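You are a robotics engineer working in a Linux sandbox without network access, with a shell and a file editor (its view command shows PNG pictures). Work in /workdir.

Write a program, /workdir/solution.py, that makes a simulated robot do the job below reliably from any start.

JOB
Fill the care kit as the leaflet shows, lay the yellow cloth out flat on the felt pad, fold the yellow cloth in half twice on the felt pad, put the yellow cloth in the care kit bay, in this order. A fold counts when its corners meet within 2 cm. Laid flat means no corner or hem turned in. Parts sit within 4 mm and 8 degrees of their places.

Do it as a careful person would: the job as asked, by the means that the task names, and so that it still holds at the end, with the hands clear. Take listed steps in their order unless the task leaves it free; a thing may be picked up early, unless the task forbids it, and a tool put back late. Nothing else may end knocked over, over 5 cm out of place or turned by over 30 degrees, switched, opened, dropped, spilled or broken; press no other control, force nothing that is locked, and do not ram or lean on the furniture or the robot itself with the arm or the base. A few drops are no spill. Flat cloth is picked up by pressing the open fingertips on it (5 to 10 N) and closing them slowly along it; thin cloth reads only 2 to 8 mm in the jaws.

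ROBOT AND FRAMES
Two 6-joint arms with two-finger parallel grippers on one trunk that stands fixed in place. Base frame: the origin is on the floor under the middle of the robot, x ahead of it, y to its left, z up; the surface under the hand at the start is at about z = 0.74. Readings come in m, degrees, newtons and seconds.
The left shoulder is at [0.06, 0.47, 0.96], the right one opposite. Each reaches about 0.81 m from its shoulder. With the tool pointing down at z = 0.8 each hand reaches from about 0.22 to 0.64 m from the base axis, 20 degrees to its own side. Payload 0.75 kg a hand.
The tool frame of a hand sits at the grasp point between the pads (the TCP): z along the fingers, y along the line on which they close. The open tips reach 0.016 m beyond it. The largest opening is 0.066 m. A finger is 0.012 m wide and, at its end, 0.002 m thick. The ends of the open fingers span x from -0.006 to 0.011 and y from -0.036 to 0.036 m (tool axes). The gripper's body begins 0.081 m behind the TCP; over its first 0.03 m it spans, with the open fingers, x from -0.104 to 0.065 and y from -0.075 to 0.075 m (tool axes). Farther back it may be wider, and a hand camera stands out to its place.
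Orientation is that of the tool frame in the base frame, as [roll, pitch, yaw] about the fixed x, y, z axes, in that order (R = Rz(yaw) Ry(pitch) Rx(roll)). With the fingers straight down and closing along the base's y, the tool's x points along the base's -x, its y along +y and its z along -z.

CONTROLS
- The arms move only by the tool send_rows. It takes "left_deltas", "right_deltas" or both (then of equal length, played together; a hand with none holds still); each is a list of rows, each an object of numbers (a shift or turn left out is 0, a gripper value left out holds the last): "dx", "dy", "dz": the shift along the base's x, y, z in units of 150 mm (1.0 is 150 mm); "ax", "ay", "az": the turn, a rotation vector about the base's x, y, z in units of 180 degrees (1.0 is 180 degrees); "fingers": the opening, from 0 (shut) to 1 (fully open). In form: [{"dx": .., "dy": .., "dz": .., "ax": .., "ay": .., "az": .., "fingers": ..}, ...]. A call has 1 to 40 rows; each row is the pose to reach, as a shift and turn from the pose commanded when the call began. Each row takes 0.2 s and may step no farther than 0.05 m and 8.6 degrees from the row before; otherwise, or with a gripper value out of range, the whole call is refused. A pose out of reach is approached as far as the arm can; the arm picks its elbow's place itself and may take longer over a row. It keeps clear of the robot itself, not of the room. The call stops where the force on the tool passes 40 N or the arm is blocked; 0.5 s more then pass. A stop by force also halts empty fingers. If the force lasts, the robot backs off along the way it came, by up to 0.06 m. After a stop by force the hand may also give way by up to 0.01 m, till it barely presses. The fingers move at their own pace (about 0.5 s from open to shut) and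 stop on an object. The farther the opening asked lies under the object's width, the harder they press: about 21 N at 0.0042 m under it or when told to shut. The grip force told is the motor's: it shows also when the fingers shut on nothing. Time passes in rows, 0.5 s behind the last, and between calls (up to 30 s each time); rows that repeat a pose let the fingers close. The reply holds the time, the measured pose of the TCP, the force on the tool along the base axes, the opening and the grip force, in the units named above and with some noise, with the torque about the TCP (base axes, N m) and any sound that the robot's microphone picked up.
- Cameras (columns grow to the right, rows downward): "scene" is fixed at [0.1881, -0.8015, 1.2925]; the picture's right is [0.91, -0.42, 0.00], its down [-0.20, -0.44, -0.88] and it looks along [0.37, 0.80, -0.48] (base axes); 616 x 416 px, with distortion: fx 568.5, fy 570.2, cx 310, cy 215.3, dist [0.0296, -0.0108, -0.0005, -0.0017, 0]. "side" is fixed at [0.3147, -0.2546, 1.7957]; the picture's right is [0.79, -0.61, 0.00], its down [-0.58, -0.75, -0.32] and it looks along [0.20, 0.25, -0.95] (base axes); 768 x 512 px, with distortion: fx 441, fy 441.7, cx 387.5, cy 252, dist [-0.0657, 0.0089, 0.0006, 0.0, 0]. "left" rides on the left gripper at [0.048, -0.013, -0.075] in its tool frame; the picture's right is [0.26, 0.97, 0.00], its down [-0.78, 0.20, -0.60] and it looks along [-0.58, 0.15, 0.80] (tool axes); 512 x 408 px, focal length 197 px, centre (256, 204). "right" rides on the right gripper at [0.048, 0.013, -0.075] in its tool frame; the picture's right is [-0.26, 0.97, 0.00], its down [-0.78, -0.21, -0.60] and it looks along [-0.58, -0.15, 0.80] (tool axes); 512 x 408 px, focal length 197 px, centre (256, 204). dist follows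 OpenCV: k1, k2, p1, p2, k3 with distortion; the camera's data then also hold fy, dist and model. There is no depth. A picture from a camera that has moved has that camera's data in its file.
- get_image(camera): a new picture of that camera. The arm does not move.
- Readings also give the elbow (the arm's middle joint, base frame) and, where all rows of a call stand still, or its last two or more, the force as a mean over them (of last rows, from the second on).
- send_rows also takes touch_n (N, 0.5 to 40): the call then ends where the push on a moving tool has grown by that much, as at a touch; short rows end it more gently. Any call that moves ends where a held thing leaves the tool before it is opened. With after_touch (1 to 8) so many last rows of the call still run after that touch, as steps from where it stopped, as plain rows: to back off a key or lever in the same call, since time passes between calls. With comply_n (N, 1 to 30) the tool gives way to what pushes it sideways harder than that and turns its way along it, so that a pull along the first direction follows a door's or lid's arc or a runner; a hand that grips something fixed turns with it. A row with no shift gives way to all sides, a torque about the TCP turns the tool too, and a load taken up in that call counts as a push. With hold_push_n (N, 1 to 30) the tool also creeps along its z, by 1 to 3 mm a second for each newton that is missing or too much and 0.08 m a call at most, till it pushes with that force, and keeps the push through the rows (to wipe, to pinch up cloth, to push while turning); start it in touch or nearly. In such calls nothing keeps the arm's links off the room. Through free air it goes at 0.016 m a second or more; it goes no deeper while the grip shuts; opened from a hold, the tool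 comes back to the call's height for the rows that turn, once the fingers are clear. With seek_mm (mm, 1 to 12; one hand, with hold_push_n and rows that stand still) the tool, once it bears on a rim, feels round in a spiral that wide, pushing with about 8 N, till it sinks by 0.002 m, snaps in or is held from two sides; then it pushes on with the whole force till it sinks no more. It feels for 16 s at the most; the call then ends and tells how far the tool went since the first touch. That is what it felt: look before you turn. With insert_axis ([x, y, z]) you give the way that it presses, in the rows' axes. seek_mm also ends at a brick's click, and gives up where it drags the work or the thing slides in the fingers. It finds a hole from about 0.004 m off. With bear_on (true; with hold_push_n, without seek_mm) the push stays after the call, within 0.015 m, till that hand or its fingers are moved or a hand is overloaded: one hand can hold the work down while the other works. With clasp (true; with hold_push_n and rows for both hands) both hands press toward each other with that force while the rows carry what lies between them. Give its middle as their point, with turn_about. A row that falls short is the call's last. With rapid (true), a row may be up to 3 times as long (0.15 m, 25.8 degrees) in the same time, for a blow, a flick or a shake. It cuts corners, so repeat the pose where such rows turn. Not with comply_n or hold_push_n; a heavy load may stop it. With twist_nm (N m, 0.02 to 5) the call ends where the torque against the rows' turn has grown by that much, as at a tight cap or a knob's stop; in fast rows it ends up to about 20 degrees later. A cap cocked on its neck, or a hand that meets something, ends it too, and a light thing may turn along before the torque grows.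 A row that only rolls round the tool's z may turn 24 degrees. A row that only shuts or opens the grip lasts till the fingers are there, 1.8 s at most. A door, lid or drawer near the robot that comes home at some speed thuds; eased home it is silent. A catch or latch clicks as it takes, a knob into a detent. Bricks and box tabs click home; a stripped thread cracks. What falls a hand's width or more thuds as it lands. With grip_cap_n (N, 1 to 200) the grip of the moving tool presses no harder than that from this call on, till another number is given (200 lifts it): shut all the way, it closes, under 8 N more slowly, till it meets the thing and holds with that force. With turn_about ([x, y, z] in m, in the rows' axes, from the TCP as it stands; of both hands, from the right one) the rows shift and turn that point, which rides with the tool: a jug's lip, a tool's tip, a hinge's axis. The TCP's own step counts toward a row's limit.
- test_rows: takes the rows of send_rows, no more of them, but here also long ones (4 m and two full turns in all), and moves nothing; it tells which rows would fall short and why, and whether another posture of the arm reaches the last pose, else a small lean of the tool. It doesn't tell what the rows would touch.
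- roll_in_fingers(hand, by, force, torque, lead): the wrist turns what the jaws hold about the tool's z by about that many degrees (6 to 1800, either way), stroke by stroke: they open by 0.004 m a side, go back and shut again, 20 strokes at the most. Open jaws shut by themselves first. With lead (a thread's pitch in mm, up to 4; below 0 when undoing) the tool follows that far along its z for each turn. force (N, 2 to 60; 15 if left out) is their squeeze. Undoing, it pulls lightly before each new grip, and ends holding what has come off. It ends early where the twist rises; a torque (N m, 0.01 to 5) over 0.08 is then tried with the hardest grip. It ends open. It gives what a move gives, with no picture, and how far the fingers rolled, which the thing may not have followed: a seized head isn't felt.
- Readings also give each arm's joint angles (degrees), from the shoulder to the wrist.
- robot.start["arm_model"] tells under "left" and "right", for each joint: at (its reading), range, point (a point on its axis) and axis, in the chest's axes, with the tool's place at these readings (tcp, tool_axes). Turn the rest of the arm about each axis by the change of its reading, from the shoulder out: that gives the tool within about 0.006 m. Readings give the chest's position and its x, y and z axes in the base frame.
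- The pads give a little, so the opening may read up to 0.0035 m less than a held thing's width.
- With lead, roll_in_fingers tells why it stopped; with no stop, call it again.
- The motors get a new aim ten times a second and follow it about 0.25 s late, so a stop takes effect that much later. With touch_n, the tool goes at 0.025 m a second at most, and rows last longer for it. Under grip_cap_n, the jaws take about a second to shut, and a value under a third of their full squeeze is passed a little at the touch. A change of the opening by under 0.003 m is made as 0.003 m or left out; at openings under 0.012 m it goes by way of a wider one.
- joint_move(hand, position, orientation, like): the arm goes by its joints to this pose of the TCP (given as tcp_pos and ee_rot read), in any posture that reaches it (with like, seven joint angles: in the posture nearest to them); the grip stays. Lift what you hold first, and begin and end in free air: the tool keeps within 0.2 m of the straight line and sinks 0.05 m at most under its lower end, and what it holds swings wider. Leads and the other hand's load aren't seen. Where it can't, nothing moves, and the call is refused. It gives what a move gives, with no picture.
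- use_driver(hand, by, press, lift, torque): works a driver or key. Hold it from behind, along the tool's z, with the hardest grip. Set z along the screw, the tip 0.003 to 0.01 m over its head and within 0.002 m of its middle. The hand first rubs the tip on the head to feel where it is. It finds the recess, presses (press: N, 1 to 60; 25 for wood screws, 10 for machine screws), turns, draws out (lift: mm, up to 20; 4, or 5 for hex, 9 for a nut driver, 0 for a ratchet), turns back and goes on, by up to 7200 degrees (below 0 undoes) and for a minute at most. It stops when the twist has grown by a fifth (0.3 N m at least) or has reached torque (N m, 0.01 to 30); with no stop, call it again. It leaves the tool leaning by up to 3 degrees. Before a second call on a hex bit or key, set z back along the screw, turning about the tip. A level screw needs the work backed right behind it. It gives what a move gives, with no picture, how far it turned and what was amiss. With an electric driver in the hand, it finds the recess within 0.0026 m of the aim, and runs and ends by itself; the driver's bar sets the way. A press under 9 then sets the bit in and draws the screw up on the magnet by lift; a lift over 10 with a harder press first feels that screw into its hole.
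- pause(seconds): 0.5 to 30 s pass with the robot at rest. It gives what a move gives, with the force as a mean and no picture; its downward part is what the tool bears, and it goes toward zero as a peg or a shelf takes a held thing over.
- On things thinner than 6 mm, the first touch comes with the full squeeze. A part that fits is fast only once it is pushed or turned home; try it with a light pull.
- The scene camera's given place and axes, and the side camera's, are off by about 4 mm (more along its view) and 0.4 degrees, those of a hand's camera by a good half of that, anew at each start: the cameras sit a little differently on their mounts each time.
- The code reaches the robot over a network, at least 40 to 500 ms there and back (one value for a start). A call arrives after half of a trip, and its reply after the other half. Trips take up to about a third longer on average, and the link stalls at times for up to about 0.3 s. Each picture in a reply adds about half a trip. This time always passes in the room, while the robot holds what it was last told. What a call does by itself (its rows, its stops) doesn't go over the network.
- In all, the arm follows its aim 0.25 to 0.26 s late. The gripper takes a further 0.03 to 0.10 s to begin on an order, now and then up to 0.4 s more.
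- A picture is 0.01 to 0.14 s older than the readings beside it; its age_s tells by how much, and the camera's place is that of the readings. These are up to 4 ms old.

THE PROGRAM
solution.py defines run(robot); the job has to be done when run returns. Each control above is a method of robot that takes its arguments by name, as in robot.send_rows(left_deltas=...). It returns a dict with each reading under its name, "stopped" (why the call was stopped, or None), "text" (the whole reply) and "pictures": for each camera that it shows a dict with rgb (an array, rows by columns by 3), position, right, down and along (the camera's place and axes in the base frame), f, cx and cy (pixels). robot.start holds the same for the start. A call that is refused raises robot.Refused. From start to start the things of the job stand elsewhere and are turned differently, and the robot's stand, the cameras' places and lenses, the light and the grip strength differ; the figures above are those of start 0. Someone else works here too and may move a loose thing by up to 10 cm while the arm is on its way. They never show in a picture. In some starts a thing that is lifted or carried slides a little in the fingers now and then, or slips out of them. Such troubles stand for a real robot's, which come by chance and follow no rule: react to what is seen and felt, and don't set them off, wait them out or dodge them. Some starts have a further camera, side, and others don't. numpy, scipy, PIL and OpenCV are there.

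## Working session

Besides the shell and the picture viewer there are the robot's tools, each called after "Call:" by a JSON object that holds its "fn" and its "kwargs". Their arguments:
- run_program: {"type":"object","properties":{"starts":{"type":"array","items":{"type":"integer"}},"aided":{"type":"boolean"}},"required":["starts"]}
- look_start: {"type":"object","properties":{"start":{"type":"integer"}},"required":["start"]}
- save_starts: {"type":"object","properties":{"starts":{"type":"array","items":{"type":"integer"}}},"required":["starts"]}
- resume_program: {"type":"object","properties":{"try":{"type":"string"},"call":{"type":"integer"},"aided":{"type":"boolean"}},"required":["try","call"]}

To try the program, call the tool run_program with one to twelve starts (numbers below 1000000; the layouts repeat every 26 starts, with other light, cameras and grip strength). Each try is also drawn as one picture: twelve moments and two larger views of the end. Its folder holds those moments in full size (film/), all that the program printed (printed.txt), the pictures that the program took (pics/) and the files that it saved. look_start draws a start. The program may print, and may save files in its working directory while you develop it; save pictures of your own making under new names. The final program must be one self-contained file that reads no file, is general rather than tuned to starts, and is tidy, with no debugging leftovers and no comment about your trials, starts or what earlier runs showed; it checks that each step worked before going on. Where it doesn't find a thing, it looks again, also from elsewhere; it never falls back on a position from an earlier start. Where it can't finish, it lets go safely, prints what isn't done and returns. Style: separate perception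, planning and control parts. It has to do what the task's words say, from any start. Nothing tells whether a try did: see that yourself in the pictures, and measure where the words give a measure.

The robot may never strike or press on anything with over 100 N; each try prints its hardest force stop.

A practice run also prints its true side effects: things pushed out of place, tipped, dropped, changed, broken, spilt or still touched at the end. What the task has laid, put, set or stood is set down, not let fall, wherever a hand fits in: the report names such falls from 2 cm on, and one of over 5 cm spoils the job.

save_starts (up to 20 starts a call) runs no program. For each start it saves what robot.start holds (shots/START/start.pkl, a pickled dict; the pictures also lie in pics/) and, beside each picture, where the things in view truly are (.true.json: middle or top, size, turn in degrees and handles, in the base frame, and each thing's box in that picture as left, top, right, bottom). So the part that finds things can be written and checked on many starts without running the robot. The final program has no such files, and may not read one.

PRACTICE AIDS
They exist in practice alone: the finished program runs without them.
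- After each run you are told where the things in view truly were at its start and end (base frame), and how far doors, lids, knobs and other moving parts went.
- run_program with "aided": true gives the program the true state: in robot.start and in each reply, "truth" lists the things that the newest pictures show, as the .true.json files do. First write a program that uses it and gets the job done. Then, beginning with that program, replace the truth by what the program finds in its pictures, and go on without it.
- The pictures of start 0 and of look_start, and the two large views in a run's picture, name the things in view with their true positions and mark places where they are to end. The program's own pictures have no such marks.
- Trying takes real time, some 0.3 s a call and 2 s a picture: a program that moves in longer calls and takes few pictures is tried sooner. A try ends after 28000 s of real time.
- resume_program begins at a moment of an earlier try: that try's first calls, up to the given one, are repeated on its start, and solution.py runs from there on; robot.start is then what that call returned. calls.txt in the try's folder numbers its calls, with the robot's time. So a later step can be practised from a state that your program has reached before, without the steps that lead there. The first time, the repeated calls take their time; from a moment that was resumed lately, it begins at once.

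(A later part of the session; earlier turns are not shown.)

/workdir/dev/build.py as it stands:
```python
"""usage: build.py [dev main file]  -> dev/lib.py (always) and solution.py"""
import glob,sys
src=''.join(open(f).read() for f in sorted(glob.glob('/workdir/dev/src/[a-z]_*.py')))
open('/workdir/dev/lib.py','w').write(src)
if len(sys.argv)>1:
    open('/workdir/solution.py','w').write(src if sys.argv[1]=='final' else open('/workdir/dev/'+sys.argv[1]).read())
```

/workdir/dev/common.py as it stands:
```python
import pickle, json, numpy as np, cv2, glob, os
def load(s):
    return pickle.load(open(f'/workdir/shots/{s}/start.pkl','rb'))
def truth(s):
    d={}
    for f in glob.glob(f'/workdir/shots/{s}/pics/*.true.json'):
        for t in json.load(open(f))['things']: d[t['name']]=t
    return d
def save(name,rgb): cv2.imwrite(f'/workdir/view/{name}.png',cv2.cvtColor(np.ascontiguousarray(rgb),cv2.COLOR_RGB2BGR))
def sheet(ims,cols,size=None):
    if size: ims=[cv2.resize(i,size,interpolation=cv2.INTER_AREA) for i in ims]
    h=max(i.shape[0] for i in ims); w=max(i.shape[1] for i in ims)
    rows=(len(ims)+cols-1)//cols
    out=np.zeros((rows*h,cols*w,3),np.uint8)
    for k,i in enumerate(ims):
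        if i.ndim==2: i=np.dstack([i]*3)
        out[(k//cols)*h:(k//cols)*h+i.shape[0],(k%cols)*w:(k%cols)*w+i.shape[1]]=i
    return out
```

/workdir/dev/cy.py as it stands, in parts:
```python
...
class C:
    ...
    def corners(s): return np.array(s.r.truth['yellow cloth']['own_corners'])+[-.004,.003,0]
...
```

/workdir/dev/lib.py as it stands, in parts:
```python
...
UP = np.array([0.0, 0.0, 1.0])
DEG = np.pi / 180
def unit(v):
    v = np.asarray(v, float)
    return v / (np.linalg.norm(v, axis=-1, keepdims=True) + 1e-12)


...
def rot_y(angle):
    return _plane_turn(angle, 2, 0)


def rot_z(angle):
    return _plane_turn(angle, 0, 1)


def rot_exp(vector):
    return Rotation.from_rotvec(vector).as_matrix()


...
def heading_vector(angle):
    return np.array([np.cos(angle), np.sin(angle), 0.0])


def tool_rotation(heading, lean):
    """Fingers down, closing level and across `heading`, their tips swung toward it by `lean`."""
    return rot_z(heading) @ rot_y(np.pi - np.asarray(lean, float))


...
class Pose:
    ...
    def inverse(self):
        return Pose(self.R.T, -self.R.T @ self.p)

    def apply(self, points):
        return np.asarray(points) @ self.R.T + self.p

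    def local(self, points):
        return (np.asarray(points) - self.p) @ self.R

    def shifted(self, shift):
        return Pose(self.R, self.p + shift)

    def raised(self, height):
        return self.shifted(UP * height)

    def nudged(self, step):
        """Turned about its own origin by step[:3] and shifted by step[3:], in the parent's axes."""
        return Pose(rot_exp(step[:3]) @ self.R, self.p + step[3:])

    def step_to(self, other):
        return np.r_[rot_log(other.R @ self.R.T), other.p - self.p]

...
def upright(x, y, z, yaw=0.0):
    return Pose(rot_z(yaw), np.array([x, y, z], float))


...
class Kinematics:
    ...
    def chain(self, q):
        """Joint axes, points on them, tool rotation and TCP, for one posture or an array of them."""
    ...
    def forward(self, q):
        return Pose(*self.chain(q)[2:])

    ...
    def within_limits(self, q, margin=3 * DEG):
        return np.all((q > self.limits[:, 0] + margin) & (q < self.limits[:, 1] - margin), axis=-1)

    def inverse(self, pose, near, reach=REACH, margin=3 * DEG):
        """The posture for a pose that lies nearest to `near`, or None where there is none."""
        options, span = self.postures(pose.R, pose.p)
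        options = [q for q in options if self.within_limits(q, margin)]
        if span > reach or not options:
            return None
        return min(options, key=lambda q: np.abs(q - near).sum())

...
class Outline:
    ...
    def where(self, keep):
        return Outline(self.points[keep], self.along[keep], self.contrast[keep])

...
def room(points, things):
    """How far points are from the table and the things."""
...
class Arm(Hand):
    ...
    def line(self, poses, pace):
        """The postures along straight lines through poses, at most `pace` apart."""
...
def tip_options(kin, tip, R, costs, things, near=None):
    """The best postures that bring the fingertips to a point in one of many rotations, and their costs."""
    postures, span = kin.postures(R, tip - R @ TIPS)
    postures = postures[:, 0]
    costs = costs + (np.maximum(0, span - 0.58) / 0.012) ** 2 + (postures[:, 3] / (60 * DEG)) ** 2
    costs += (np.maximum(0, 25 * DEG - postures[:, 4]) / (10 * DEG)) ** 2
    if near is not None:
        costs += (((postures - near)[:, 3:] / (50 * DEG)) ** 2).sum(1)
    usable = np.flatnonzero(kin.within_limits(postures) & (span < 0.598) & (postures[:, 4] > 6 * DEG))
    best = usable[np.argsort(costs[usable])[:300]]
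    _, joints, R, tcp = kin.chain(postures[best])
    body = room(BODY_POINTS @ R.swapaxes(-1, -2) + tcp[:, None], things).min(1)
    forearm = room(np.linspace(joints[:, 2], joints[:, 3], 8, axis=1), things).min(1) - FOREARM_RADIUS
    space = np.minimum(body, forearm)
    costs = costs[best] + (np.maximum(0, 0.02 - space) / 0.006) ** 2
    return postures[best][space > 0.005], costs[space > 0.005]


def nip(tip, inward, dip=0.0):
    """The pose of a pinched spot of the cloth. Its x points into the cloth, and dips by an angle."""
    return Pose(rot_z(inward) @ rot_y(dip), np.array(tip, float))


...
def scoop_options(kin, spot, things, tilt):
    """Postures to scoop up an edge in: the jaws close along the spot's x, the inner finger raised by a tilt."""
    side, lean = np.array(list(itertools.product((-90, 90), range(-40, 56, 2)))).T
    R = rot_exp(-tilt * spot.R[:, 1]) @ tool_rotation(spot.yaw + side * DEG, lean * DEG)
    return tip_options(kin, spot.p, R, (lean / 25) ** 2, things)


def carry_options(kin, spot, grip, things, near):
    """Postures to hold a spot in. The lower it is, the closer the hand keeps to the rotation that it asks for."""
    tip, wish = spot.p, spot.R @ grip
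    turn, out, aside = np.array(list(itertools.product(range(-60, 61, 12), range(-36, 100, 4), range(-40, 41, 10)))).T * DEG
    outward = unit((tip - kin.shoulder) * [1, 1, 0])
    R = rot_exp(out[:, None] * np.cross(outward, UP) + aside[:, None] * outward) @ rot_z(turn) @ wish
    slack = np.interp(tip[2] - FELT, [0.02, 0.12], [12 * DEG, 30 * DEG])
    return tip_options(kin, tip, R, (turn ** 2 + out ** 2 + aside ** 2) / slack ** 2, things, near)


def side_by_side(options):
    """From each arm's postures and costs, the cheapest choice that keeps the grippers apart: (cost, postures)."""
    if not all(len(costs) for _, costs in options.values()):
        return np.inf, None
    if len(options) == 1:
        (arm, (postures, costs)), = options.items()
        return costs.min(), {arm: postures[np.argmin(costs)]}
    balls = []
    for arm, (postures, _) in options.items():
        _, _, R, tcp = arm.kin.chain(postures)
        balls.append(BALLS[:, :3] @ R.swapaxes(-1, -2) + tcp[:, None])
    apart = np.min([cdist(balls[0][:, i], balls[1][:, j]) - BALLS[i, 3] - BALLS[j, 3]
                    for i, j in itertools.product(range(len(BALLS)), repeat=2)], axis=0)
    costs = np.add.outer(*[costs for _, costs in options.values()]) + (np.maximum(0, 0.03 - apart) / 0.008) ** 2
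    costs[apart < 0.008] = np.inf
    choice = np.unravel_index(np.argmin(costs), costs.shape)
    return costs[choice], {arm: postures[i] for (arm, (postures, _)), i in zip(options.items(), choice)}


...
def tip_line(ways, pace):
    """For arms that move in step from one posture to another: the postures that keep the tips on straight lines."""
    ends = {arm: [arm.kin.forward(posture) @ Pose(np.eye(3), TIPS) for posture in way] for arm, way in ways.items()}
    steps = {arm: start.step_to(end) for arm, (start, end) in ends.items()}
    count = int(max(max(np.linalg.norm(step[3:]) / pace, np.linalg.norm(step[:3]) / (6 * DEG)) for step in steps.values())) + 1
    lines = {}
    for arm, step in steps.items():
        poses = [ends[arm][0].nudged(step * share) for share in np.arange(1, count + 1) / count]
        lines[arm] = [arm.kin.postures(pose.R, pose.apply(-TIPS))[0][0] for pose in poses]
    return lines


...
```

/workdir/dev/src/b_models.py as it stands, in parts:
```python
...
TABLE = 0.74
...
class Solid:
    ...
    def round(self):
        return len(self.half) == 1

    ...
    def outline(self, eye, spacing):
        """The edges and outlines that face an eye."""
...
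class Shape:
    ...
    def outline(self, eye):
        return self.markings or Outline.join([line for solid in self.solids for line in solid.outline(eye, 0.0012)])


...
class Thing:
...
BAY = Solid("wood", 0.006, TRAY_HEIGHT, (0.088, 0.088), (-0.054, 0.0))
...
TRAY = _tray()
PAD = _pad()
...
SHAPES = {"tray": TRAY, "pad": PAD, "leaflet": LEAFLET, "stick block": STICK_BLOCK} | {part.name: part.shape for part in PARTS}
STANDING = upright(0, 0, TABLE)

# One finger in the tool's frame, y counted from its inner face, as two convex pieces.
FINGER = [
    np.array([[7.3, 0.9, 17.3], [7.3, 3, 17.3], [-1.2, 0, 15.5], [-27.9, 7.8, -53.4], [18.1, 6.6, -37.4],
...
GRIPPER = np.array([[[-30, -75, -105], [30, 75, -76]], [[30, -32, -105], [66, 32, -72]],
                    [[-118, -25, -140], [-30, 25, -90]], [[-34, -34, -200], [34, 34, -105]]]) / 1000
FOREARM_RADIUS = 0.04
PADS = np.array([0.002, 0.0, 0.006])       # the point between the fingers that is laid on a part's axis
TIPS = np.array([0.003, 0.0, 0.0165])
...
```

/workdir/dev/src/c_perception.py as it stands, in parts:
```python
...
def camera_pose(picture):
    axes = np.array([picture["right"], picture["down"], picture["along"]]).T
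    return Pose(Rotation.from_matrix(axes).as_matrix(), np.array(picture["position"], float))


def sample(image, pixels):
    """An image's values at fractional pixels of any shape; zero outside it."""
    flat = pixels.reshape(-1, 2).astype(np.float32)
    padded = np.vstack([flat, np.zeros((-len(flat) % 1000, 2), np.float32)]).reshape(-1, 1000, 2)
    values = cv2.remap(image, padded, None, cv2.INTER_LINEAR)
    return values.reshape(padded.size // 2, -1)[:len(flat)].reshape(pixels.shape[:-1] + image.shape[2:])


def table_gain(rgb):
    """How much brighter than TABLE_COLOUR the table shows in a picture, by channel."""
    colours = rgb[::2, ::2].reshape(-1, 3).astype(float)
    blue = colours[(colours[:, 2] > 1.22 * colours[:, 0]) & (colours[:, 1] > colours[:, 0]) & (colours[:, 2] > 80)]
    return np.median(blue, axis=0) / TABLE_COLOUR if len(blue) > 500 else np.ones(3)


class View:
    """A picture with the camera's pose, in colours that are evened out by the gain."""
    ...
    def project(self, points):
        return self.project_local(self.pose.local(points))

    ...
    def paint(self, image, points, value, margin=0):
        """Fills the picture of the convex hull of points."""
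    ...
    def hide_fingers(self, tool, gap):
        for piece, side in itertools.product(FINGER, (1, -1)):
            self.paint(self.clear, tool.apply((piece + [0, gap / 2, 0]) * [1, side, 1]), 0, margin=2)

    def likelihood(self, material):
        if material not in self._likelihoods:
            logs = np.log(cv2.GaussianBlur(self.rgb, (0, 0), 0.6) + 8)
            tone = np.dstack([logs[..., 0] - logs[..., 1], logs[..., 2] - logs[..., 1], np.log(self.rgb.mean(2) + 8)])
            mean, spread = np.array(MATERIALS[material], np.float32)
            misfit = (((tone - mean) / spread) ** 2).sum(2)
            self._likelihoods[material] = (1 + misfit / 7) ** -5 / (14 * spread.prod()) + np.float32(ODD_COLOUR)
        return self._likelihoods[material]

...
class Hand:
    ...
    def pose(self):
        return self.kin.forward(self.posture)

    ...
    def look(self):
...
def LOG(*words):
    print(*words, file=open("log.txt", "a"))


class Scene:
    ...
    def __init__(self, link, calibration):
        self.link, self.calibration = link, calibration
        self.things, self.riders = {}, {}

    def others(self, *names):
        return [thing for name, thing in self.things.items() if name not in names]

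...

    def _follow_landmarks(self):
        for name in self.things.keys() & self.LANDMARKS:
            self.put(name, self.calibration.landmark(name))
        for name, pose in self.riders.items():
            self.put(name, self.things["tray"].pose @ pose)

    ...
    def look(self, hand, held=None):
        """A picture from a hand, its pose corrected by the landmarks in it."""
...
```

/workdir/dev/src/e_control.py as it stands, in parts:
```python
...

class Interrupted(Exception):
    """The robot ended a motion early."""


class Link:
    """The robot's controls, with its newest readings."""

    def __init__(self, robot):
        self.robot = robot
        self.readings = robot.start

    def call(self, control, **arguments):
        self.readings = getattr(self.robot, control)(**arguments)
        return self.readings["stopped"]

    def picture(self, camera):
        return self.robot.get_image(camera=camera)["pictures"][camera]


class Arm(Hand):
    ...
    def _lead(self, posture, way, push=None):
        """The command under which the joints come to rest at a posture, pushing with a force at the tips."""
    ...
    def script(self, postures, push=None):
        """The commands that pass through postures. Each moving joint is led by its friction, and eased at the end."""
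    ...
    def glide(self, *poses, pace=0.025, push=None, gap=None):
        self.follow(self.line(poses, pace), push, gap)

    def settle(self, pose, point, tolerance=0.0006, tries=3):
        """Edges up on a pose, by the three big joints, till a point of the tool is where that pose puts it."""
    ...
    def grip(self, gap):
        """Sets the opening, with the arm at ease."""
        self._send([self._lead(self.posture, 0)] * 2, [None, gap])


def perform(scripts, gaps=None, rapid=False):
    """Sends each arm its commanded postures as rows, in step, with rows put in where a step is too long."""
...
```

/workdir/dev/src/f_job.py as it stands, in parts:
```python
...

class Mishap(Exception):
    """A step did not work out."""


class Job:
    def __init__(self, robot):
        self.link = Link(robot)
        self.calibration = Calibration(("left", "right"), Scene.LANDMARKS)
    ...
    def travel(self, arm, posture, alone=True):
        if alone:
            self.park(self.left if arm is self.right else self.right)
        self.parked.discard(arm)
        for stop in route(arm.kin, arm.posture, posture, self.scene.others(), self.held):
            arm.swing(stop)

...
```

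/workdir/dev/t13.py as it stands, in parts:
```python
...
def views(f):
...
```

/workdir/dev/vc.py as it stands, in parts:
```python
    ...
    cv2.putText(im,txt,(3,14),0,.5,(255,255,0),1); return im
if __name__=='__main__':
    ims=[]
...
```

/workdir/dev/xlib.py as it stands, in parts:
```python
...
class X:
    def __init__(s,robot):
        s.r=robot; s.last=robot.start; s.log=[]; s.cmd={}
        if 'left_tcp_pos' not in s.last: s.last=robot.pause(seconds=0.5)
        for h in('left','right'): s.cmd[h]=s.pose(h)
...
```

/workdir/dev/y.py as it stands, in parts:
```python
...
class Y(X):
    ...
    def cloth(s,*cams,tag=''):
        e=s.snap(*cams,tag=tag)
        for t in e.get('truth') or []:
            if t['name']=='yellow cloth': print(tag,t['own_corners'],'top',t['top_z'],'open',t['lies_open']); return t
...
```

View /workdir/view/a.png

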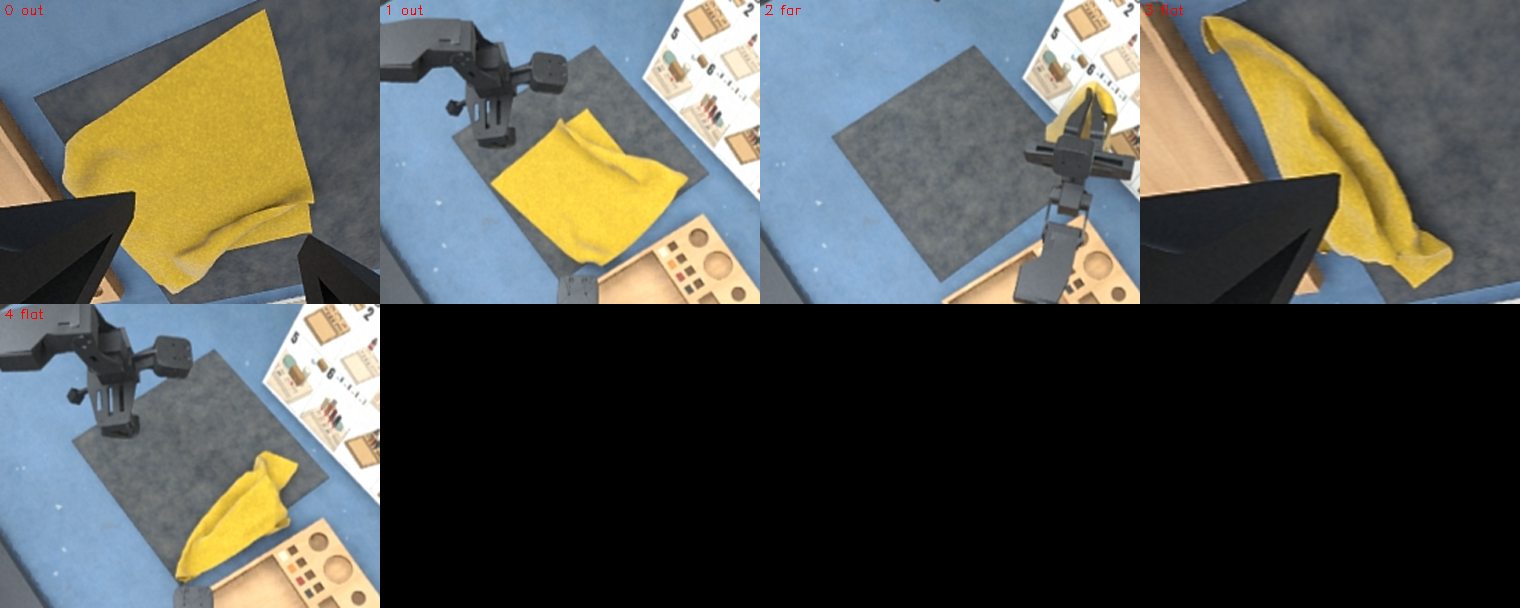

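```bash
cd /workdir; python - <<'E'
import re
p='dev/src/b_models.py'; s=open(p).read()
s=s.replace('''STANDING = upright(0, 0, TABLE)
''','''STANDING = upright(0, 0, TABLE)
FELT = TABLE + PAD.height
CLOTH_SIDE = 0.28
''')
s=s.replace('''FOREARM_RADIUS = 0.04
''','''# The whole gripper as balls: x, y, z and radius.
BALLS = np.array([[0, -48, -90, 36], [0, 0, -90, 36], [0, 48, -90, 36], [46, 0, -89, 34], [-55, 0, -115, 34],
                  [-95, 0, -115, 34], [0, 0, -135, 45], [0, 0, -185, 45], [0, 0, -50, 28]]) / 1000
FOREARM_RADIUS = 0.04
''')
open(p,'w').write(s)
p='dev/src/c_perception.py'; s=open(p).read()
s=s.replace('''    def likelihood(self, material):''','''    def hide_arm(self, hand):
        _, joints, _, _ = hand.kin.chain(hand.posture)
        cube = np.array(list(itertools.product((-1, 1), repeat=3)))
        for ends in (joints[1:3], joints[2:4]):
            self.paint(self.clear, (ends[:, None] + 1.3 * FOREARM_RADIUS * cube).reshape(-1, 3), 0)
        for box in GRIPPER:
            self.paint(self.clear, hand.pose.apply(box.mean(0) + cube * (np.ptp(box, axis=0) / 2 + 0.01)), 0)
        self.hide_fingers(hand.pose, hand.gap)

    def likelihood(self, material):''')
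s=s.replace('''    def _follow_landmarks(self):''','''    def ground(self, points):
        """The points dropped onto the table, the pad or the floor of the bay."""
        height = np.full(points.shape[:-1], TABLE)
        for name, area, level in (("pad", PAD.solids[0], FELT), ("tray", BAY, TABLE + BAY.bottom)):
            within = np.abs(self.things[name].pose.local(points)[..., :2] - area.centre) < area.half
            height[within.all(-1)] = level
        return np.concatenate([points[..., :2], height[..., None]], -1)

    def _follow_landmarks(self):''')
open(p,'w').write(s)
E
cat > dev/src/c_sight.py <<'E'


# ======================================================================================
# Perception: the cloth's silhouette and its corners
# ======================================================================================

CELL = 0.001
CELLS = np.stack(np.meshgrid(np.arange(0.12, 0.80, CELL), np.arange(-0.45, 0.72, CELL), [TABLE]), -1)[:, :, 0]


def bearing(vector):
    return np.arctan2(vector[1], vector[0])


def fit_line(points):
    """A point of the line through points, its direction from the first to the last, and their largest distance from it."""
    middle = points.mean(0)
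    along = np.linalg.svd(points - middle, full_matrices=False)[2][0]
    along *= np.sign(along @ (points[-1] - points[0]))
    return middle, along, np.abs(np.cross(points - middle, along)[:, 2]).max()


@dataclass
class Corner:
    """A corner of the silhouette, with the directions and straight lengths of the two edges that leave it.

    Its flaw is under 1 where it looks like a corner of the cloth that lies open."""

    point: np.ndarray
    edges: np.ndarray
    lengths: np.ndarray
    angle: float
    flaw: float

    @property
    def inward(self):
        return unit(self.edges.sum(0))


class Cloth:
    """The largest yellow patch in some views, as it lies on the table. `cut` marks where its outline is out of sight."""

    def __init__(self, views, scene):
        cells = scene.ground(CELLS) + UP * 0.001
        total, weight = 0, 1e-6
        for view in views:
            green, blue = view.rgb[..., 1], view.rgb[..., 2]
            tray = np.zeros_like(green)
            view.paint(tray, scene.things["tray"].pose.apply(TRAY.corners), 1, margin=1)
            yellow = (green - blue) / (green + 60) - 0.22 - 0.06 * tray
            trust = np.minimum(cv2.distanceTransform(view.clear.astype(np.uint8), cv2.DIST_L2, 3) / 20, 1) ** 2
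            laid = sample(np.dstack([yellow, trust]), view.project(cells))
            total, weight = total + laid[..., 0] * laid[..., 1], weight + laid[..., 1]
        unseen = ndimage.binary_dilation(weight < 1e-3, iterations=3)
        patch = cv2.morphologyEx((total / weight > 0.001).astype(np.uint8), cv2.MORPH_OPEN, np.ones((3, 3)))
        contours = cv2.findContours(patch, cv2.RETR_EXTERNAL, cv2.CHAIN_APPROX_NONE)[0]
        contour = max(contours, key=cv2.contourArea, default=np.zeros((1, 1, 2), np.int32))
        self.area = (cv2.contourArea(contour) + len(contour) / 2) * CELL ** 2
        self.patch = cv2.drawContours(np.zeros_like(patch), [contour], 0, 1, -1)
        self.found = self.area > 0.03 ** 2
        if self.found:
            self.middle = cells[self.patch > 0].mean(0)
            self._trace(contour[::-1, 0], unseen)
            self.corners = [corner for corner in map(self._corner, self._bends()) if corner]

    def _trace(self, contour, unseen):
        """The outline, anticlockwise, in steps of one cell."""
        points = ndimage.gaussian_filter1d(CELLS[contour[:, 1], contour[:, 0]], 1.2, axis=0, mode="wrap")
        way = np.r_[0, np.cumsum(np.linalg.norm(np.diff(points, axis=0), axis=1))]
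        steps = np.arange(0, way[-1], CELL)
        self.outline = np.stack([np.interp(steps, way, values) for values in points.T], -1)
        self.cut = np.interp(steps, way, unseen[contour[:, 1], contour[:, 0]]) > 0

    def _bends(self):
        before, after = self.outline - np.roll(self.outline, 14, 0), np.roll(self.outline, -14, 0) - self.outline
        turn = np.arctan2(np.cross(before, after)[:, 2], (before * after).sum(1))
        return np.flatnonzero((turn > 35 * DEG) & (turn == ndimage.maximum_filter1d(turn, 31, mode="wrap")))

    def _corner(self, index):
        arms = [(index + way * np.arange(300)) % len(self.outline) for way in (1, -1)]
        if any(self.cut[arm[:20]].any() for arm in arms):
            return None
        middles, edges, wobbles = map(np.array, zip(*[fit_line(self.outline[arm[6:30]]) for arm in arms]))
        angle = np.arccos(np.clip(edges[0] @ edges[1], -1, 1))
        meeting = middles[0] + edges[0] * np.linalg.lstsq((edges * [[1], [-1]]).T, middles[1] - middles[0], rcond=None)[0][0]
        tip = self.outline[index]
        blunt = np.linalg.norm(self.outline - meeting, axis=1).min()
        lengths = []
        for arm, middle, edge in zip(arms, middles, edges):
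            offsets = self.outline[arm[6:]] - middle
            astray = (np.abs(np.cross(offsets, edge)[:, 2]) > 0.003 + 0.12 * np.abs(offsets @ edge)) | self.cut[arm[6:]]
            lengths.append((6 + np.argmax(np.r_[astray, True])) * CELL)
        flaw = max(abs(angle - np.pi / 2) / (18 * DEG), blunt / 0.005, wobbles.max() / 0.0022)
        return Corner(meeting if blunt < 0.004 else tip, edges, np.array(lengths), angle, flaw)

    def covers(self, point):
        column, row = np.round((point - CELLS[0, 0])[:2] / CELL).astype(int)
        return 0 <= row < len(CELLS) and 0 <= column < CELLS.shape[1] and self.patch[row, column] > 0

    def corner_near(self, point, within):
        """The least flawed corner near a point, or None."""
        near = [corner for corner in self.corners if np.hypot(*(corner.point - point)[:2]) < within]
        return min(near, key=lambda corner: corner.flaw + np.hypot(*(corner.point - point)[:2]) / within, default=None)
E
cat > dev/t30.py <<'E'
from common import *; import lib; from lib import *; import time
V=pickle.load(open('clothviews.pkl','rb'))
class S(Scene):
    def __init__(s): s.things={'pad':Thing(PAD,upright(.555,.215,TABLE)),'tray':Thing(TRAY,upright(.501,-.112,TABLE,-5*DEG))}
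def draw(c,views,scene,size=300):
    m=c.middle; g=np.stack(np.meshgrid(np.linspace(m[1]+.21,m[1]-.21,size),np.linspace(m[0]+.21,m[0]-.21,size)),-1)[...,::-1]; g=np.dstack([g,np.full((size,size),FELT)])
    im=np.clip(sample(views[-1].rgb,views[-1].project(g)),0,255).astype(np.uint8).copy()
    px=lambda p:tuple(np.round([(m[1]+.21-p[1])/.42*(size-1),(m[0]+.21-p[0])/.42*(size-1)]).astype(int).tolist())
    for p,cut in zip(c.outline[::4],c.cut[::4]): cv2.circle(im,px(p),0,(255,0,255) if cut else (0,0,0),-1)
    for k in c.corners:
        col=(0,255,0) if k.flaw<1 else (255,0,0)
        for e,l in zip(k.edges,k.lengths): cv2.line(im,px(k.point),px(k.point+e*l),col,1)
        cv2.putText(im,f'{k.flaw:.1f}',px(k.point-k.inward*.015+[0,.015,0]),0,.4,(255,255,255),1)
    return im
if __name__=='__main__':
  ims=[]
  for i in [2,3,9,12,21,23,34,42,43,44,45,46,48,51,54,57,58,59]:
    e=V[i]; p=e['pic']; v=View(p,camera_pose(p),table_gain(V[2]['pic']['rgb']))
    r=e['read']; v.hide_fingers(Pose(Rotation.from_euler('xyz',r['left_ee_rot'],degrees=True).as_matrix(),np.array(r['left_tcp_pos'])),.066)
    t=time.time(); c=Cloth([v],S()); im=draw(c,[v],S(),250); cv2.putText(im,f'{i} {c.area/.0784:.2f} {e["truth"]["yellow cloth"]["lies_open"]}',(2,12),0,.4,(255,0,0),1); ims.append(im)
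  print(time.time()-t); save('a',sheet(ims,6))
E
mv dev/src/g_cloth.py dev/g_cloth_old.py; python dev/build.py; cd dev; python t30.py
```

```text
0.27684617042541504
```

View /workdir/view/a.png

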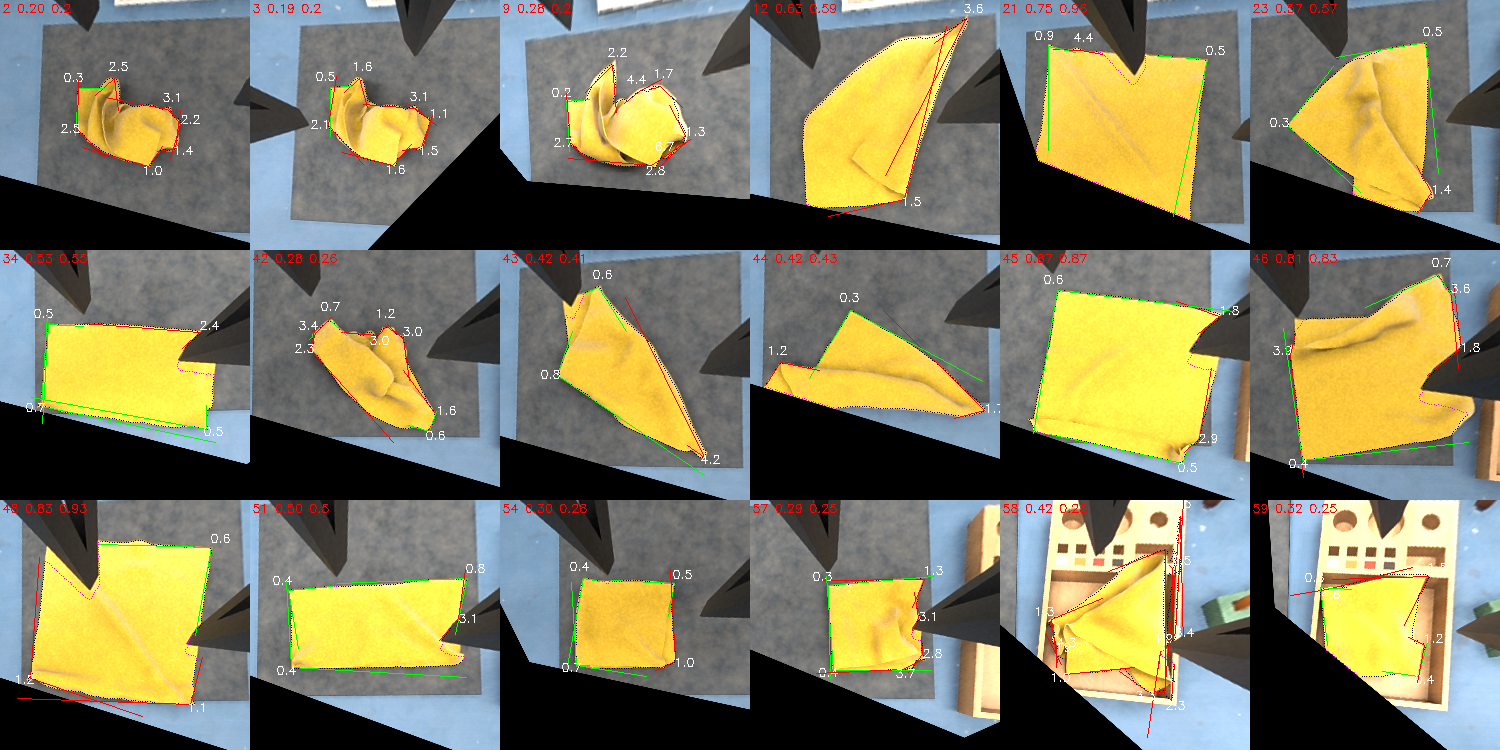

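```bash
cd /workdir; FULL=1 python dev/sl.py 058 left,right 3 500; cp view/a.png view/b.png;  FULL=1 python dev/sl.py 065 left,right 3 500; python - <<'E'
import cv2,numpy as np
a=cv2.imread('/workdir/view/a.png');b=cv2.imread('/workdir/view/b.png'); cv2.imwrite('/workdir/view/a.png',np.vstack([b,a]))
E
```

```text
/workdir/runs/058_start0/log.pkl 3
/workdir/runs/065_start0/log.pkl 3
```

View /workdir/view/a.png

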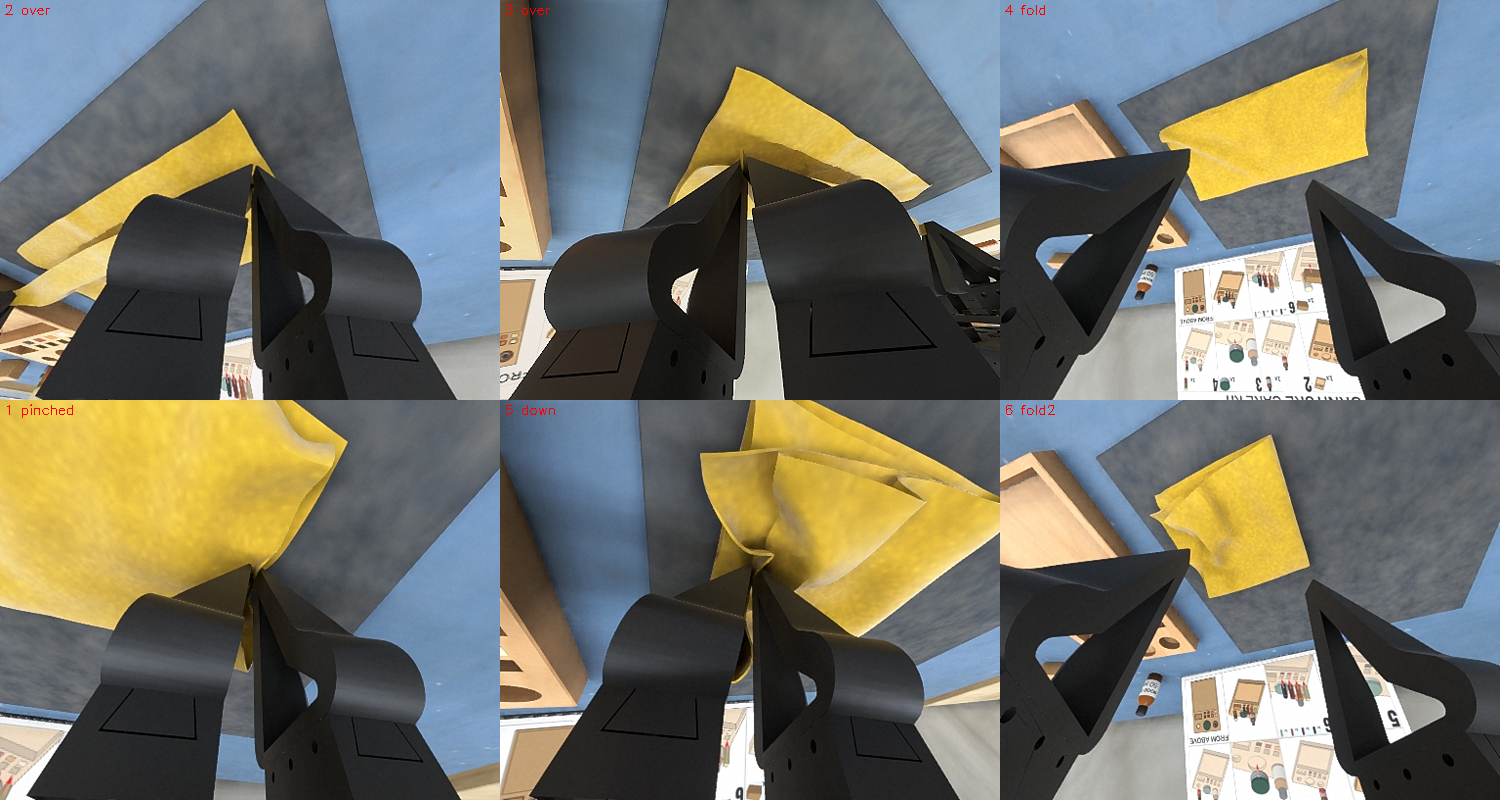

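```bash
cd /workdir; cat > dev/src/d_zcloth.py <<'E'


# ======================================================================================
# Planning: postures for hands that work on the cloth, and lanes to lay it down in
# ======================================================================================

INSET = 0.011       # how far inside both hems a corner is pinched


def nip(tip, inward, dip=0.0):
    """The pose of a pinched spot of the cloth. Its x points into the cloth, and dips by an angle."""
    return Pose(rot_z(inward) @ rot_y(dip), np.array(tip, float))


def tip_of(pose):
    return pose.apply(TIPS)


def tip_options(kin, tip, R, costs, things, near=None):
    """The best postures that bring the fingertips to a point in one of many rotations, and their costs."""
    postures, span = kin.postures(R, tip - R @ TIPS)
    postures = postures[:, 0]
    costs = costs + (np.maximum(0, span - 0.58) / 0.012) ** 2 + (postures[:, 3] / (60 * DEG)) ** 2
    costs += (np.maximum(0, 25 * DEG - postures[:, 4]) / (10 * DEG)) ** 2 + (postures[:, 5] / (110 * DEG)) ** 4
    if near is not None:
        costs += (((postures - near)[:, 3:] / (50 * DEG)) ** 2).sum(1)
    usable = np.flatnonzero(kin.within_limits(postures) & (span < 0.598) & (postures[:, 4] > 6 * DEG))
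    best = usable[np.argsort(costs[usable])[:300]]
    _, joints, R, tcp = kin.chain(postures[best])
    body = room(BODY_POINTS @ R.swapaxes(-1, -2) + tcp[:, None], things).min(1)
    forearm = room(np.linspace(joints[:, 2], joints[:, 3], 8, axis=1), things).min(1) - FOREARM_RADIUS
    space = np.minimum(body, forearm)
    costs = costs[best] + (np.maximum(0, 0.02 - space) / 0.006) ** 2
    return postures[best][space > 0.005], costs[space > 0.005]


def pinch_options(kin, spot, things):
    """Postures to pinch or press a spot in: the jaws close level and about across its x."""
    skew, lean, back = np.array(list(itertools.product(range(-45, 46, 5), range(-40, 56, 2), (0, 180)))).T
    R = tool_rotation(spot.yaw + (skew + back) * DEG, lean * DEG)
    return tip_options(kin, spot.p, R, (skew / 14) ** 2 + (lean / 25) ** 2 + back / 120, things)


def scoop_options(kin, spot, things, tilt):
    """Postures to scoop up an edge in: the jaws close along the spot's x, the inner finger raised by a tilt."""
    side, lean = np.array(list(itertools.product((-90, 90), range(-40, 56, 2)))).T
    R = rot_exp(-tilt * spot.R[:, 1]) @ tool_rotation(spot.yaw + side * DEG, lean * DEG)
    return tip_options(kin, spot.p, R, (lean / 25) ** 2, things)


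def carry_options(kin, spot, grip, things, near):
    """Postures to hold a spot in. The lower it is, the closer the hand keeps to the rotation that it asks for."""
    turn, out, aside = np.array(list(itertools.product(range(-60, 61, 12), range(-36, 100, 4), range(-40, 41, 10)))).T * DEG
    outward = unit((spot.p - kin.shoulder) * [1, 1, 0])
    R = rot_exp(out[:, None] * np.cross(outward, UP) + aside[:, None] * outward) @ rot_z(turn) @ spot.R @ grip
    slack = np.interp(spot.p[2] - FELT, [0.02, 0.12], [12 * DEG, 30 * DEG])
    return tip_options(kin, spot.p, R, (turn ** 2 + out ** 2 + aside ** 2) / slack ** 2, things, near)


def gripper_balls(kin, postures):
    _, _, R, tcp = kin.chain(postures)
    return BALLS[:, :3] @ R.swapaxes(-1, -2) + tcp[:, None]


def side_by_side(options):
    """From each arm's postures and costs, the cheapest choice that keeps the grippers apart: (cost, postures)."""
    if not all(len(costs) for _, costs in options.values()):
        return np.inf, None
    if len(options) == 1:
        (arm, (postures, costs)), = options.items()
        return costs.min(), {arm: postures[np.argmin(costs)]}
    one, other = (gripper_balls(arm.kin, postures) for arm, (postures, _) in options.items())
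    apart = np.min([cdist(one[:, i], other[:, j]) - BALLS[i, 3] - BALLS[j, 3]
                    for i, j in itertools.product(range(len(BALLS)), repeat=2)], axis=0)
    costs = np.add.outer(*[costs for _, costs in options.values()]) + (np.maximum(0, 0.03 - apart) / 0.008) ** 2
    costs[apart < 0.008] = np.inf
    choice = np.unravel_index(np.argmin(costs), costs.shape)
    return costs[choice], {arm: postures[i] for (arm, (postures, _)), i in zip(options.items(), choice)}


def tip_line(ways, pace):
    """For arms that move in step from one posture to another: the postures that keep the tips on straight lines."""
    ends = {arm: [arm.kin.forward(posture) @ Pose(np.eye(3), TIPS) for posture in way] for arm, way in ways.items()}
    steps = {arm: start.step_to(end) for arm, (start, end) in ends.items()}
    count = int(max(max(np.linalg.norm(step[3:]) / pace, np.linalg.norm(step[:3]) / (6 * DEG)) for step in steps.values())) + 1
    lines = {}
    for arm, step in steps.items():
        poses = [ends[arm][0].nudged(step * share) for share in np.arange(1, count + 1) / count]
        lines[arm] = [arm.kin.postures(pose.R, pose.apply(-TIPS))[0][0] for pose in poses]
    return lines


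def overreach(kin, tips):
    """How far fingertips lie outside of what an arm reaches with ease."""
    distance = np.linalg.norm((tips - kin.shoulder)[..., :2], axis=-1)
    farthest = np.interp(tips[..., 2] - FELT, [0, 0.05, 0.11, 0.2], [0.70, 0.745, 0.775, 0.79])
    return np.maximum(0, np.maximum(distance - farthest, 0.18 - distance))


@dataclass
class Lay:
    """A way to lay the cloth down, in the frame of a lane.

    The hands pass in step through `path`, as x and height. `hands` gives each one's y, and the direction
    in which the cloth will run from it. The cloth comes to lie within the corners `area`, and
    `corners` tells which hand is to pinch it next, and where."""

    path: list
    hands: dict
    area: list
    corners: dict = field(default_factory=dict)

    def stops(self, lane, arms):
        return [{arm: lane @ nip([x, self.hands[arm.hand][0], height], self.hands[arm.hand][1] * DEG)
                 for arm in arms if arm.hand in self.hands} for x, height in self.path]

    def lane(self, scene, arms, wish, turns=range(-20, 21, 5)):
        """The lane nearest to a wished one in which the arms reach and the cloth has room."""
        offsets = np.arange(-0.26, 0.13, 0.01)
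        ways = np.array(list(itertools.product(offsets, offsets, np.array(turns) * DEG)))
        R, p = rot_z(ways[:, 2]) @ wish.R, wish.p + ways * [1, 1, 0]

        def placed(points):
            return np.array(points, float) @ R.swapaxes(-1, -2) + p[:, None]

        costs = ((ways / [0.06, 0.06, 8 * DEG]) ** 2).sum(1)
        for arm in arms:
            if arm.hand in self.hands:
                tips = placed([[x, self.hands[arm.hand][0], height] for x, height in self.path])
                costs += (overreach(arm.kin, tips).max(1) / 0.002) ** 2
            if arm.hand in self.corners:
                corner = placed([[*self.corners[arm.hand], 0]])[:, 0]
                costs += ((overreach(arm.kin, corner + [0.02, 0, 0])) / 0.005) ** 2
                costs += 6 * (np.abs(PAD.solids[0].distance(scene.things["pad"].pose.local(corner) * [1, 1, 0] + [0, 0, 0.0015]) ) < -1)
                costs += (np.maximum(0, 0.04 - scene.from_pad_edge(corner)) / 0.012) ** 2
        area = np.c_[self.area, np.zeros(len(self.area))]
        area = placed(np.linspace(area, np.roll(area, 1, 0), 6, endpoint=False).reshape(-1, 3))
        space = np.min([thing.distance(area).min(1) for thing in scene.others("pad", *scene.riders)], axis=0)
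        costs += (np.maximum(0, 0.025 - space) / 0.003) ** 2
        costs += (np.maximum(0, scene.table_edge + 0.015 - area[..., 0].min(1)) / 0.008) ** 2
        best = np.argmin(costs)
        LOG("lane", p[best].round(3), round(bearing(R[best][:, 0]) / DEG), round(costs[best], 1))
        return Pose(R[best], scene.ground(p[best]))


def _square(near, far, width=CLOTH_SIDE):
    return [(near, 0), (far, 0), (far, width), (near, width)]


_BY_CORNERS = {"right": (INSET + 0.002, 45), "left": (CLOTH_SIDE - INSET - 0.002, -45)}
_NEAR_CORNERS = {"right": (INSET, INSET), "left": (INSET, CLOTH_SIDE - INSET)}
# From a hem near a corner: the farthest corner trails, and comes to lie at the origin.
TRAIL = Lay([(-0.06, 0.40), (-0.06, 0.345), (0.03, 0.30), (0.19, 0.17)], {"left": (0, 180)},
            [(-0.03, 0), (0.18, -0.06), (0.18, 0.06)], {"right": (0.01, 0)})
# From those two points: a third corner points away from the robot.
TRIANGLE = Lay([(0.27, 0.27), (0.27, 0.22), (0.20, 0.18), (0.04, 0.035), (0, 0.012)], {"right": (0, 60), "left": (0.315, -60)},
               [(0, 0), (0.22, 0.17), (0, 0.33)], {"left": (0.20, 0.17)})
# From two neighbouring corners: the other two land open, toward the robot.
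OUTWARD = Lay([(-0.055, 0.31), (-0.055, 0.27), (0.02, 0.235), (0.16, 0.10), (0.15, 0.015)],
              {"right": (INSET + 0.004, 135), "left": (CLOTH_SIDE - INSET - 0.004, -135)}, _square(-0.01, 0.18), _NEAR_CORNERS)
FLAT = Lay([(0.335, 0.31), (0.335, 0.27), (0.26, 0.23), (0.06, 0.035), (INSET, 0.007)], _BY_CORNERS, _square(0, 0.31))
HALF = Lay([(-0.05, 0.31), (-0.05, 0.27), (0.02, 0.235), (0.135, 0.11), (0.115, 0.125), (0.03, 0.045)], _BY_CORNERS,
           _square(0, 0.15), _NEAR_CORNERS)
E
sed -i '/costs += 6 \* (np.abs(PAD/d' dev/src/d_zcloth.py
cat > dev/src/e_zcloth.py <<'E'


# ======================================================================================
# Control: hands that pinch the cloth, carry it and slide it
# ======================================================================================


class Pinches:
    """The hands that hold the cloth, each with its rotation relative to the cloth at its pinch."""

    def __init__(self, scene, travel):
        self.scene, self.travel, self.grips = scene, travel, {}

    @property
    def obstacles(self):
        return self.scene.others("pad")

    def choose(self, options):
        """A posture for each arm from its options, clear of a hand that holds the cloth already."""
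        holding = {arm: (arm.posture[None], np.zeros(1)) for arm in self.grips}
        cost, postures = side_by_side(holding | options)
        if not np.isfinite(cost):
            raise Mishap("the cloth is out of reach")
        LOG("  choose", round(cost, 1), [(postures[arm] / DEG).round().tolist() for arm in options])
        return {arm: postures[arm] for arm in options}

    def hover(self, arm, tool, posture, gap):
        """Goes over a pose of the tool, and tells what is seen from there."""
        over = arm.kin.inverse(tool.raised(0.07), posture, reach=0.604)
        if over is None:
            raise Mishap("the cloth is out of reach")
        arm.grip(gap)
        self.travel(arm, over, alone=False)
        return Cloth([self.scene.look(arm)], self.scene)

    @staticmethod
    def press(arm, tool, push):
        arm.glide(tool.raised(0.02), tool.raised(0.005), pace=0.02)
        arm.settle(tool.raised(0.005), TIPS, 0.0012, 1)
        arm.glide(tool, pace=0.01, push=-UP * push)

    @staticmethod
    def shut(arm, aim_at):
        """Shuts the fingers slowly, going on where the cloth's slipping ends the call."""
        for _ in range(4):
            gaps = [*np.linspace(arm.gap, 0, max(1, int(arm.gap / 0.005)) + 1)[1:], 0]
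            try:
                return perform({arm: [aim_at(gap) for gap in gaps]}, gaps)
            except Interrupted:
                pass

    def pinch(self, corners, gap=0.044, push=4):
        """Pinches corners, a finger on each side of the line that halves them."""
        def spot(corner):
            return nip(self.scene.ground(corner.point + corner.inward * INSET * np.sqrt(2)), bearing(corner.inward))

        postures = self.choose({arm: pinch_options(arm.kin, spot(corner), self.obstacles) for arm, corner in corners.items()})
        for arm, corner in corners.items():
            tool = arm.kin.forward(postures[arm])
            seen = self.hover(arm, tool, postures[arm], gap)
            closer = seen.corner_near(corner.point, 0.015)
            LOG("  hover", closer and ((closer.point - corner.point) * 1000).round(1), closer and round(closer.flaw, 1))
            if closer and closer.flaw < max(1, corner.flaw):
                tool = tool.shifted((closer.point - corner.point) * [1, 1, 0])
            elif not seen.covers(tip_of(tool), 0.006):
                raise Mishap("the corner is no longer where it was")
            self.press(arm, tool, push)
            aim = arm.aim
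            self.shut(arm, lambda _: aim)
            self.grips[arm] = spot(corner).R.T @ tool.R
            LOG("  pinch", arm.hand, ((tip_of(arm.pose) - tip_of(tool)) * 1000).round(1), "gap", arm.gap)
        self.carry([self.now(0.025)])

    def scoop(self, arm, spot, tilt, gap=0.04, push=4):
        """The inner finger holds the cloth down at a spot, and the outer one sweeps the edge up against it."""
        wide = spot.shifted((UP * np.sin(tilt) - spot.R[:, 0]) * gap / 2)
        farther = max(spot, wide, key=lambda end: np.linalg.norm(end.p - arm.kin.shoulder))
        posture = self.choose({arm: scoop_options(arm.kin, farther, self.obstacles, tilt)})[arm]
        shut, tool = (arm.kin.forward(posture).shifted(end.p - farther.p) for end in (spot, wide))
        seen = self.hover(arm, tool, posture, gap)
        if not seen.covers(spot.p, 0.006):
            raise Mishap("the edge is no longer where it was")
        self.press(arm, tool, push)
        start, end = (arm.kin.inverse(pose, posture, reach=0.604) for pose in (tool, shut))
        self.shut(arm, lambda now: arm.lead(end + (start - end) * now / gap, np.sign(end - start), -UP * push))
        self.grips[arm] = spot.R.T @ shut.R
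        LOG("  scoop", arm.hand, ((tip_of(arm.pose) - spot.p) * 1000).round(1), "gap", arm.gap)
        self.check()

    def slide(self, arm, start, end, push=3):
        """Draws the cloth along under the open fingertips."""
        spots = [nip(self.scene.ground(point), bearing(end - start)) for point in (start, end)]
        farther = max(spots, key=lambda spot: np.linalg.norm(spot.p - arm.kin.shoulder))
        posture = self.choose({arm: pinch_options(arm.kin, farther, self.obstacles)})[arm]
        first, last = (arm.kin.forward(posture).shifted(spot.p - farther.p) for spot in spots)
        if not self.hover(arm, first, posture, OPENING).covers(start, 0.006):
            raise Mishap("the cloth is no longer where it was")
        self.press(arm, first, push)
        arm.glide(last, pace=0.012, push=-UP * push)
        arm.glide(arm.pose.raised(0.01), arm.pose.raised(0.06))

    def now(self, rise=0.0):
        """The stop at which the hands are, or one above it."""
        return {arm: Pose(arm.pose.R @ grip.T, tip_of(arm.pose) + UP * rise) for arm, grip in self.grips.items()}

    def check(self):
        if any(arm.gap < 0.0006 for arm in self.grips):
            raise Mishap("the cloth is not in the fingers")

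    def move(self, stops, pace):
        """Passes through stops, each a spot by arm."""
        course = [{arm: arm.posture for arm in stops[0]}]
        for stop in stops:
            cost, postures = side_by_side({arm: carry_options(arm.kin, spot, self.grips[arm], self.obstacles, course[-1][arm])
                                           for arm, spot in stop.items()})
            if not np.isfinite(cost):
                LOG("  no way", {arm.hand: spot.p.round(3) for arm, spot in stop.items()})
                raise Mishap("the cloth can't be carried there")
            course.append(postures)
        lines = [tip_line({arm: (a[arm], b[arm]) for arm in a}, pace) for a, b in zip(course, course[1:])]
        perform({arm: arm.script([posture for line in lines for posture in line[arm]]) for arm in stops[0]})

    def carry(self, stops, pace=0.025):
        self.move(stops, pace)
        self.check()

    def release(self, *arms, gap=0.035):
        perform({arm: [arm.lead(arm.posture, 0)] * 2 for arm in arms}, [None, gap])
        self.move([{arm: self.now(rise)[arm] for arm in arms} for rise in (0.012, 0.08)], 0.025)
        for arm in arms:
            del self.grips[arm]
E
python - <<'E'
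p='/workdir/dev/src/e_control.py'; s=open(p).read()
s=s.replace('_lead(','lead(').replace('''class Link:''','''class Mishap(Exception):
    """A step did not work out."""


class Link:''').replace('''class Interrupted(Exception):
    """The robot ended a motion early."""


class Mishap(Exception):
    """A step did not work out."""
''','''class Mishap(Exception):
    """A step did not work out."""


class Interrupted(Mishap):
    """The robot refused a motion, or ended it early."""
''').replace('''        self.readings = getattr(self.robot, control)(**arguments)
''','''        try:
            self.readings = getattr(self.robot, control)(**arguments)
        except self.robot.Refused as refusal:
            return f"refused: {refusal}"
''')
open(p,'w').write(s)
p='/workdir/dev/src/f_job.py'; s=open(p).read()
s=s.replace('''class Mishap(Exception):
    """A step did not work out."""


''','')
open(p,'w').write(s)
p='/workdir/dev/src/c_perception.py'; s=open(p).read()
s=s.replace('''    def _follow_landmarks(self):''','''    def from_pad_edge(self, points):
        beyond = np.abs(self.things["pad"].pose.local(points)[..., :2]) - PAD.solids[0].half
        return np.abs(beyond.max(-1))

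    def _follow_landmarks(self):''').replace('''        self.things, self.riders = {}, {}
''','''        self.things, self.riders = {}, {}
        self.table_edge = None
''').replace('''        height = np.full(points.shape[:-1], TABLE)
''','''        height = TABLE
''').replace('''            height[within.all(-1)] = level
''','''            height = np.where(within.all(-1), level, height)
''')
open(p,'w').write(s)
p='/workdir/dev/src/c_sight.py'; s=open(p).read()
s=s.replace('''    def covers(self, point):
        column, row = np.round((point - CELLS[0, 0])[:2] / CELL).astype(int)
        return 0 <= row < len(CELLS) and 0 <= column < CELLS.shape[1] and self.patch[row, column] > 0
''','''    def covers(self, point, within):
        """Whether the cloth lies near a point, as far as that can be seen."""
        near = np.linalg.norm((CELLS - point)[..., :2], axis=-1) < within
        return bool(self.patch[near].any() or self.unseen[near].any())
''').replace("unseen = ndimage","self.unseen = ndimage").replace("self._trace(contour[::-1, 0], unseen)","self._trace(contour[::-1, 0])").replace("def _trace(self, contour, unseen)","def _trace(self, contour)").replace("way, unseen[","way, self.unseen[").replace('''        self.found = self.area > 0.03 ** 2
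''','''        self.found, self.corners = self.area > 0.03 ** 2, []
''')
s+='''
    def rectangle(self, yaw):
        """The outermost corners toward the near right, far right, far left and near left of a heading, or None."""
        if len(self.corners) < 4 or self.cut.any():
            return None
        return [max(self.corners, key=lambda corner: corner.point @ heading_vector(yaw + turn * DEG))
                for turn in (-135, -45, 45, 135)]


def table_edge(view):
    """How near to the robot the table is seen to reach."""
    bare = sample((view.likelihood("table") > 10) * view.clear, view.project(CELLS))
    wide = np.flatnonzero((bare > 0.5).sum(0) * CELL > 0.2)
    return CELLS[0, wide[0], 0] if len(wide) else np.inf
'''
open(p,'w').write(s)
E
```

```text
(no output)
```

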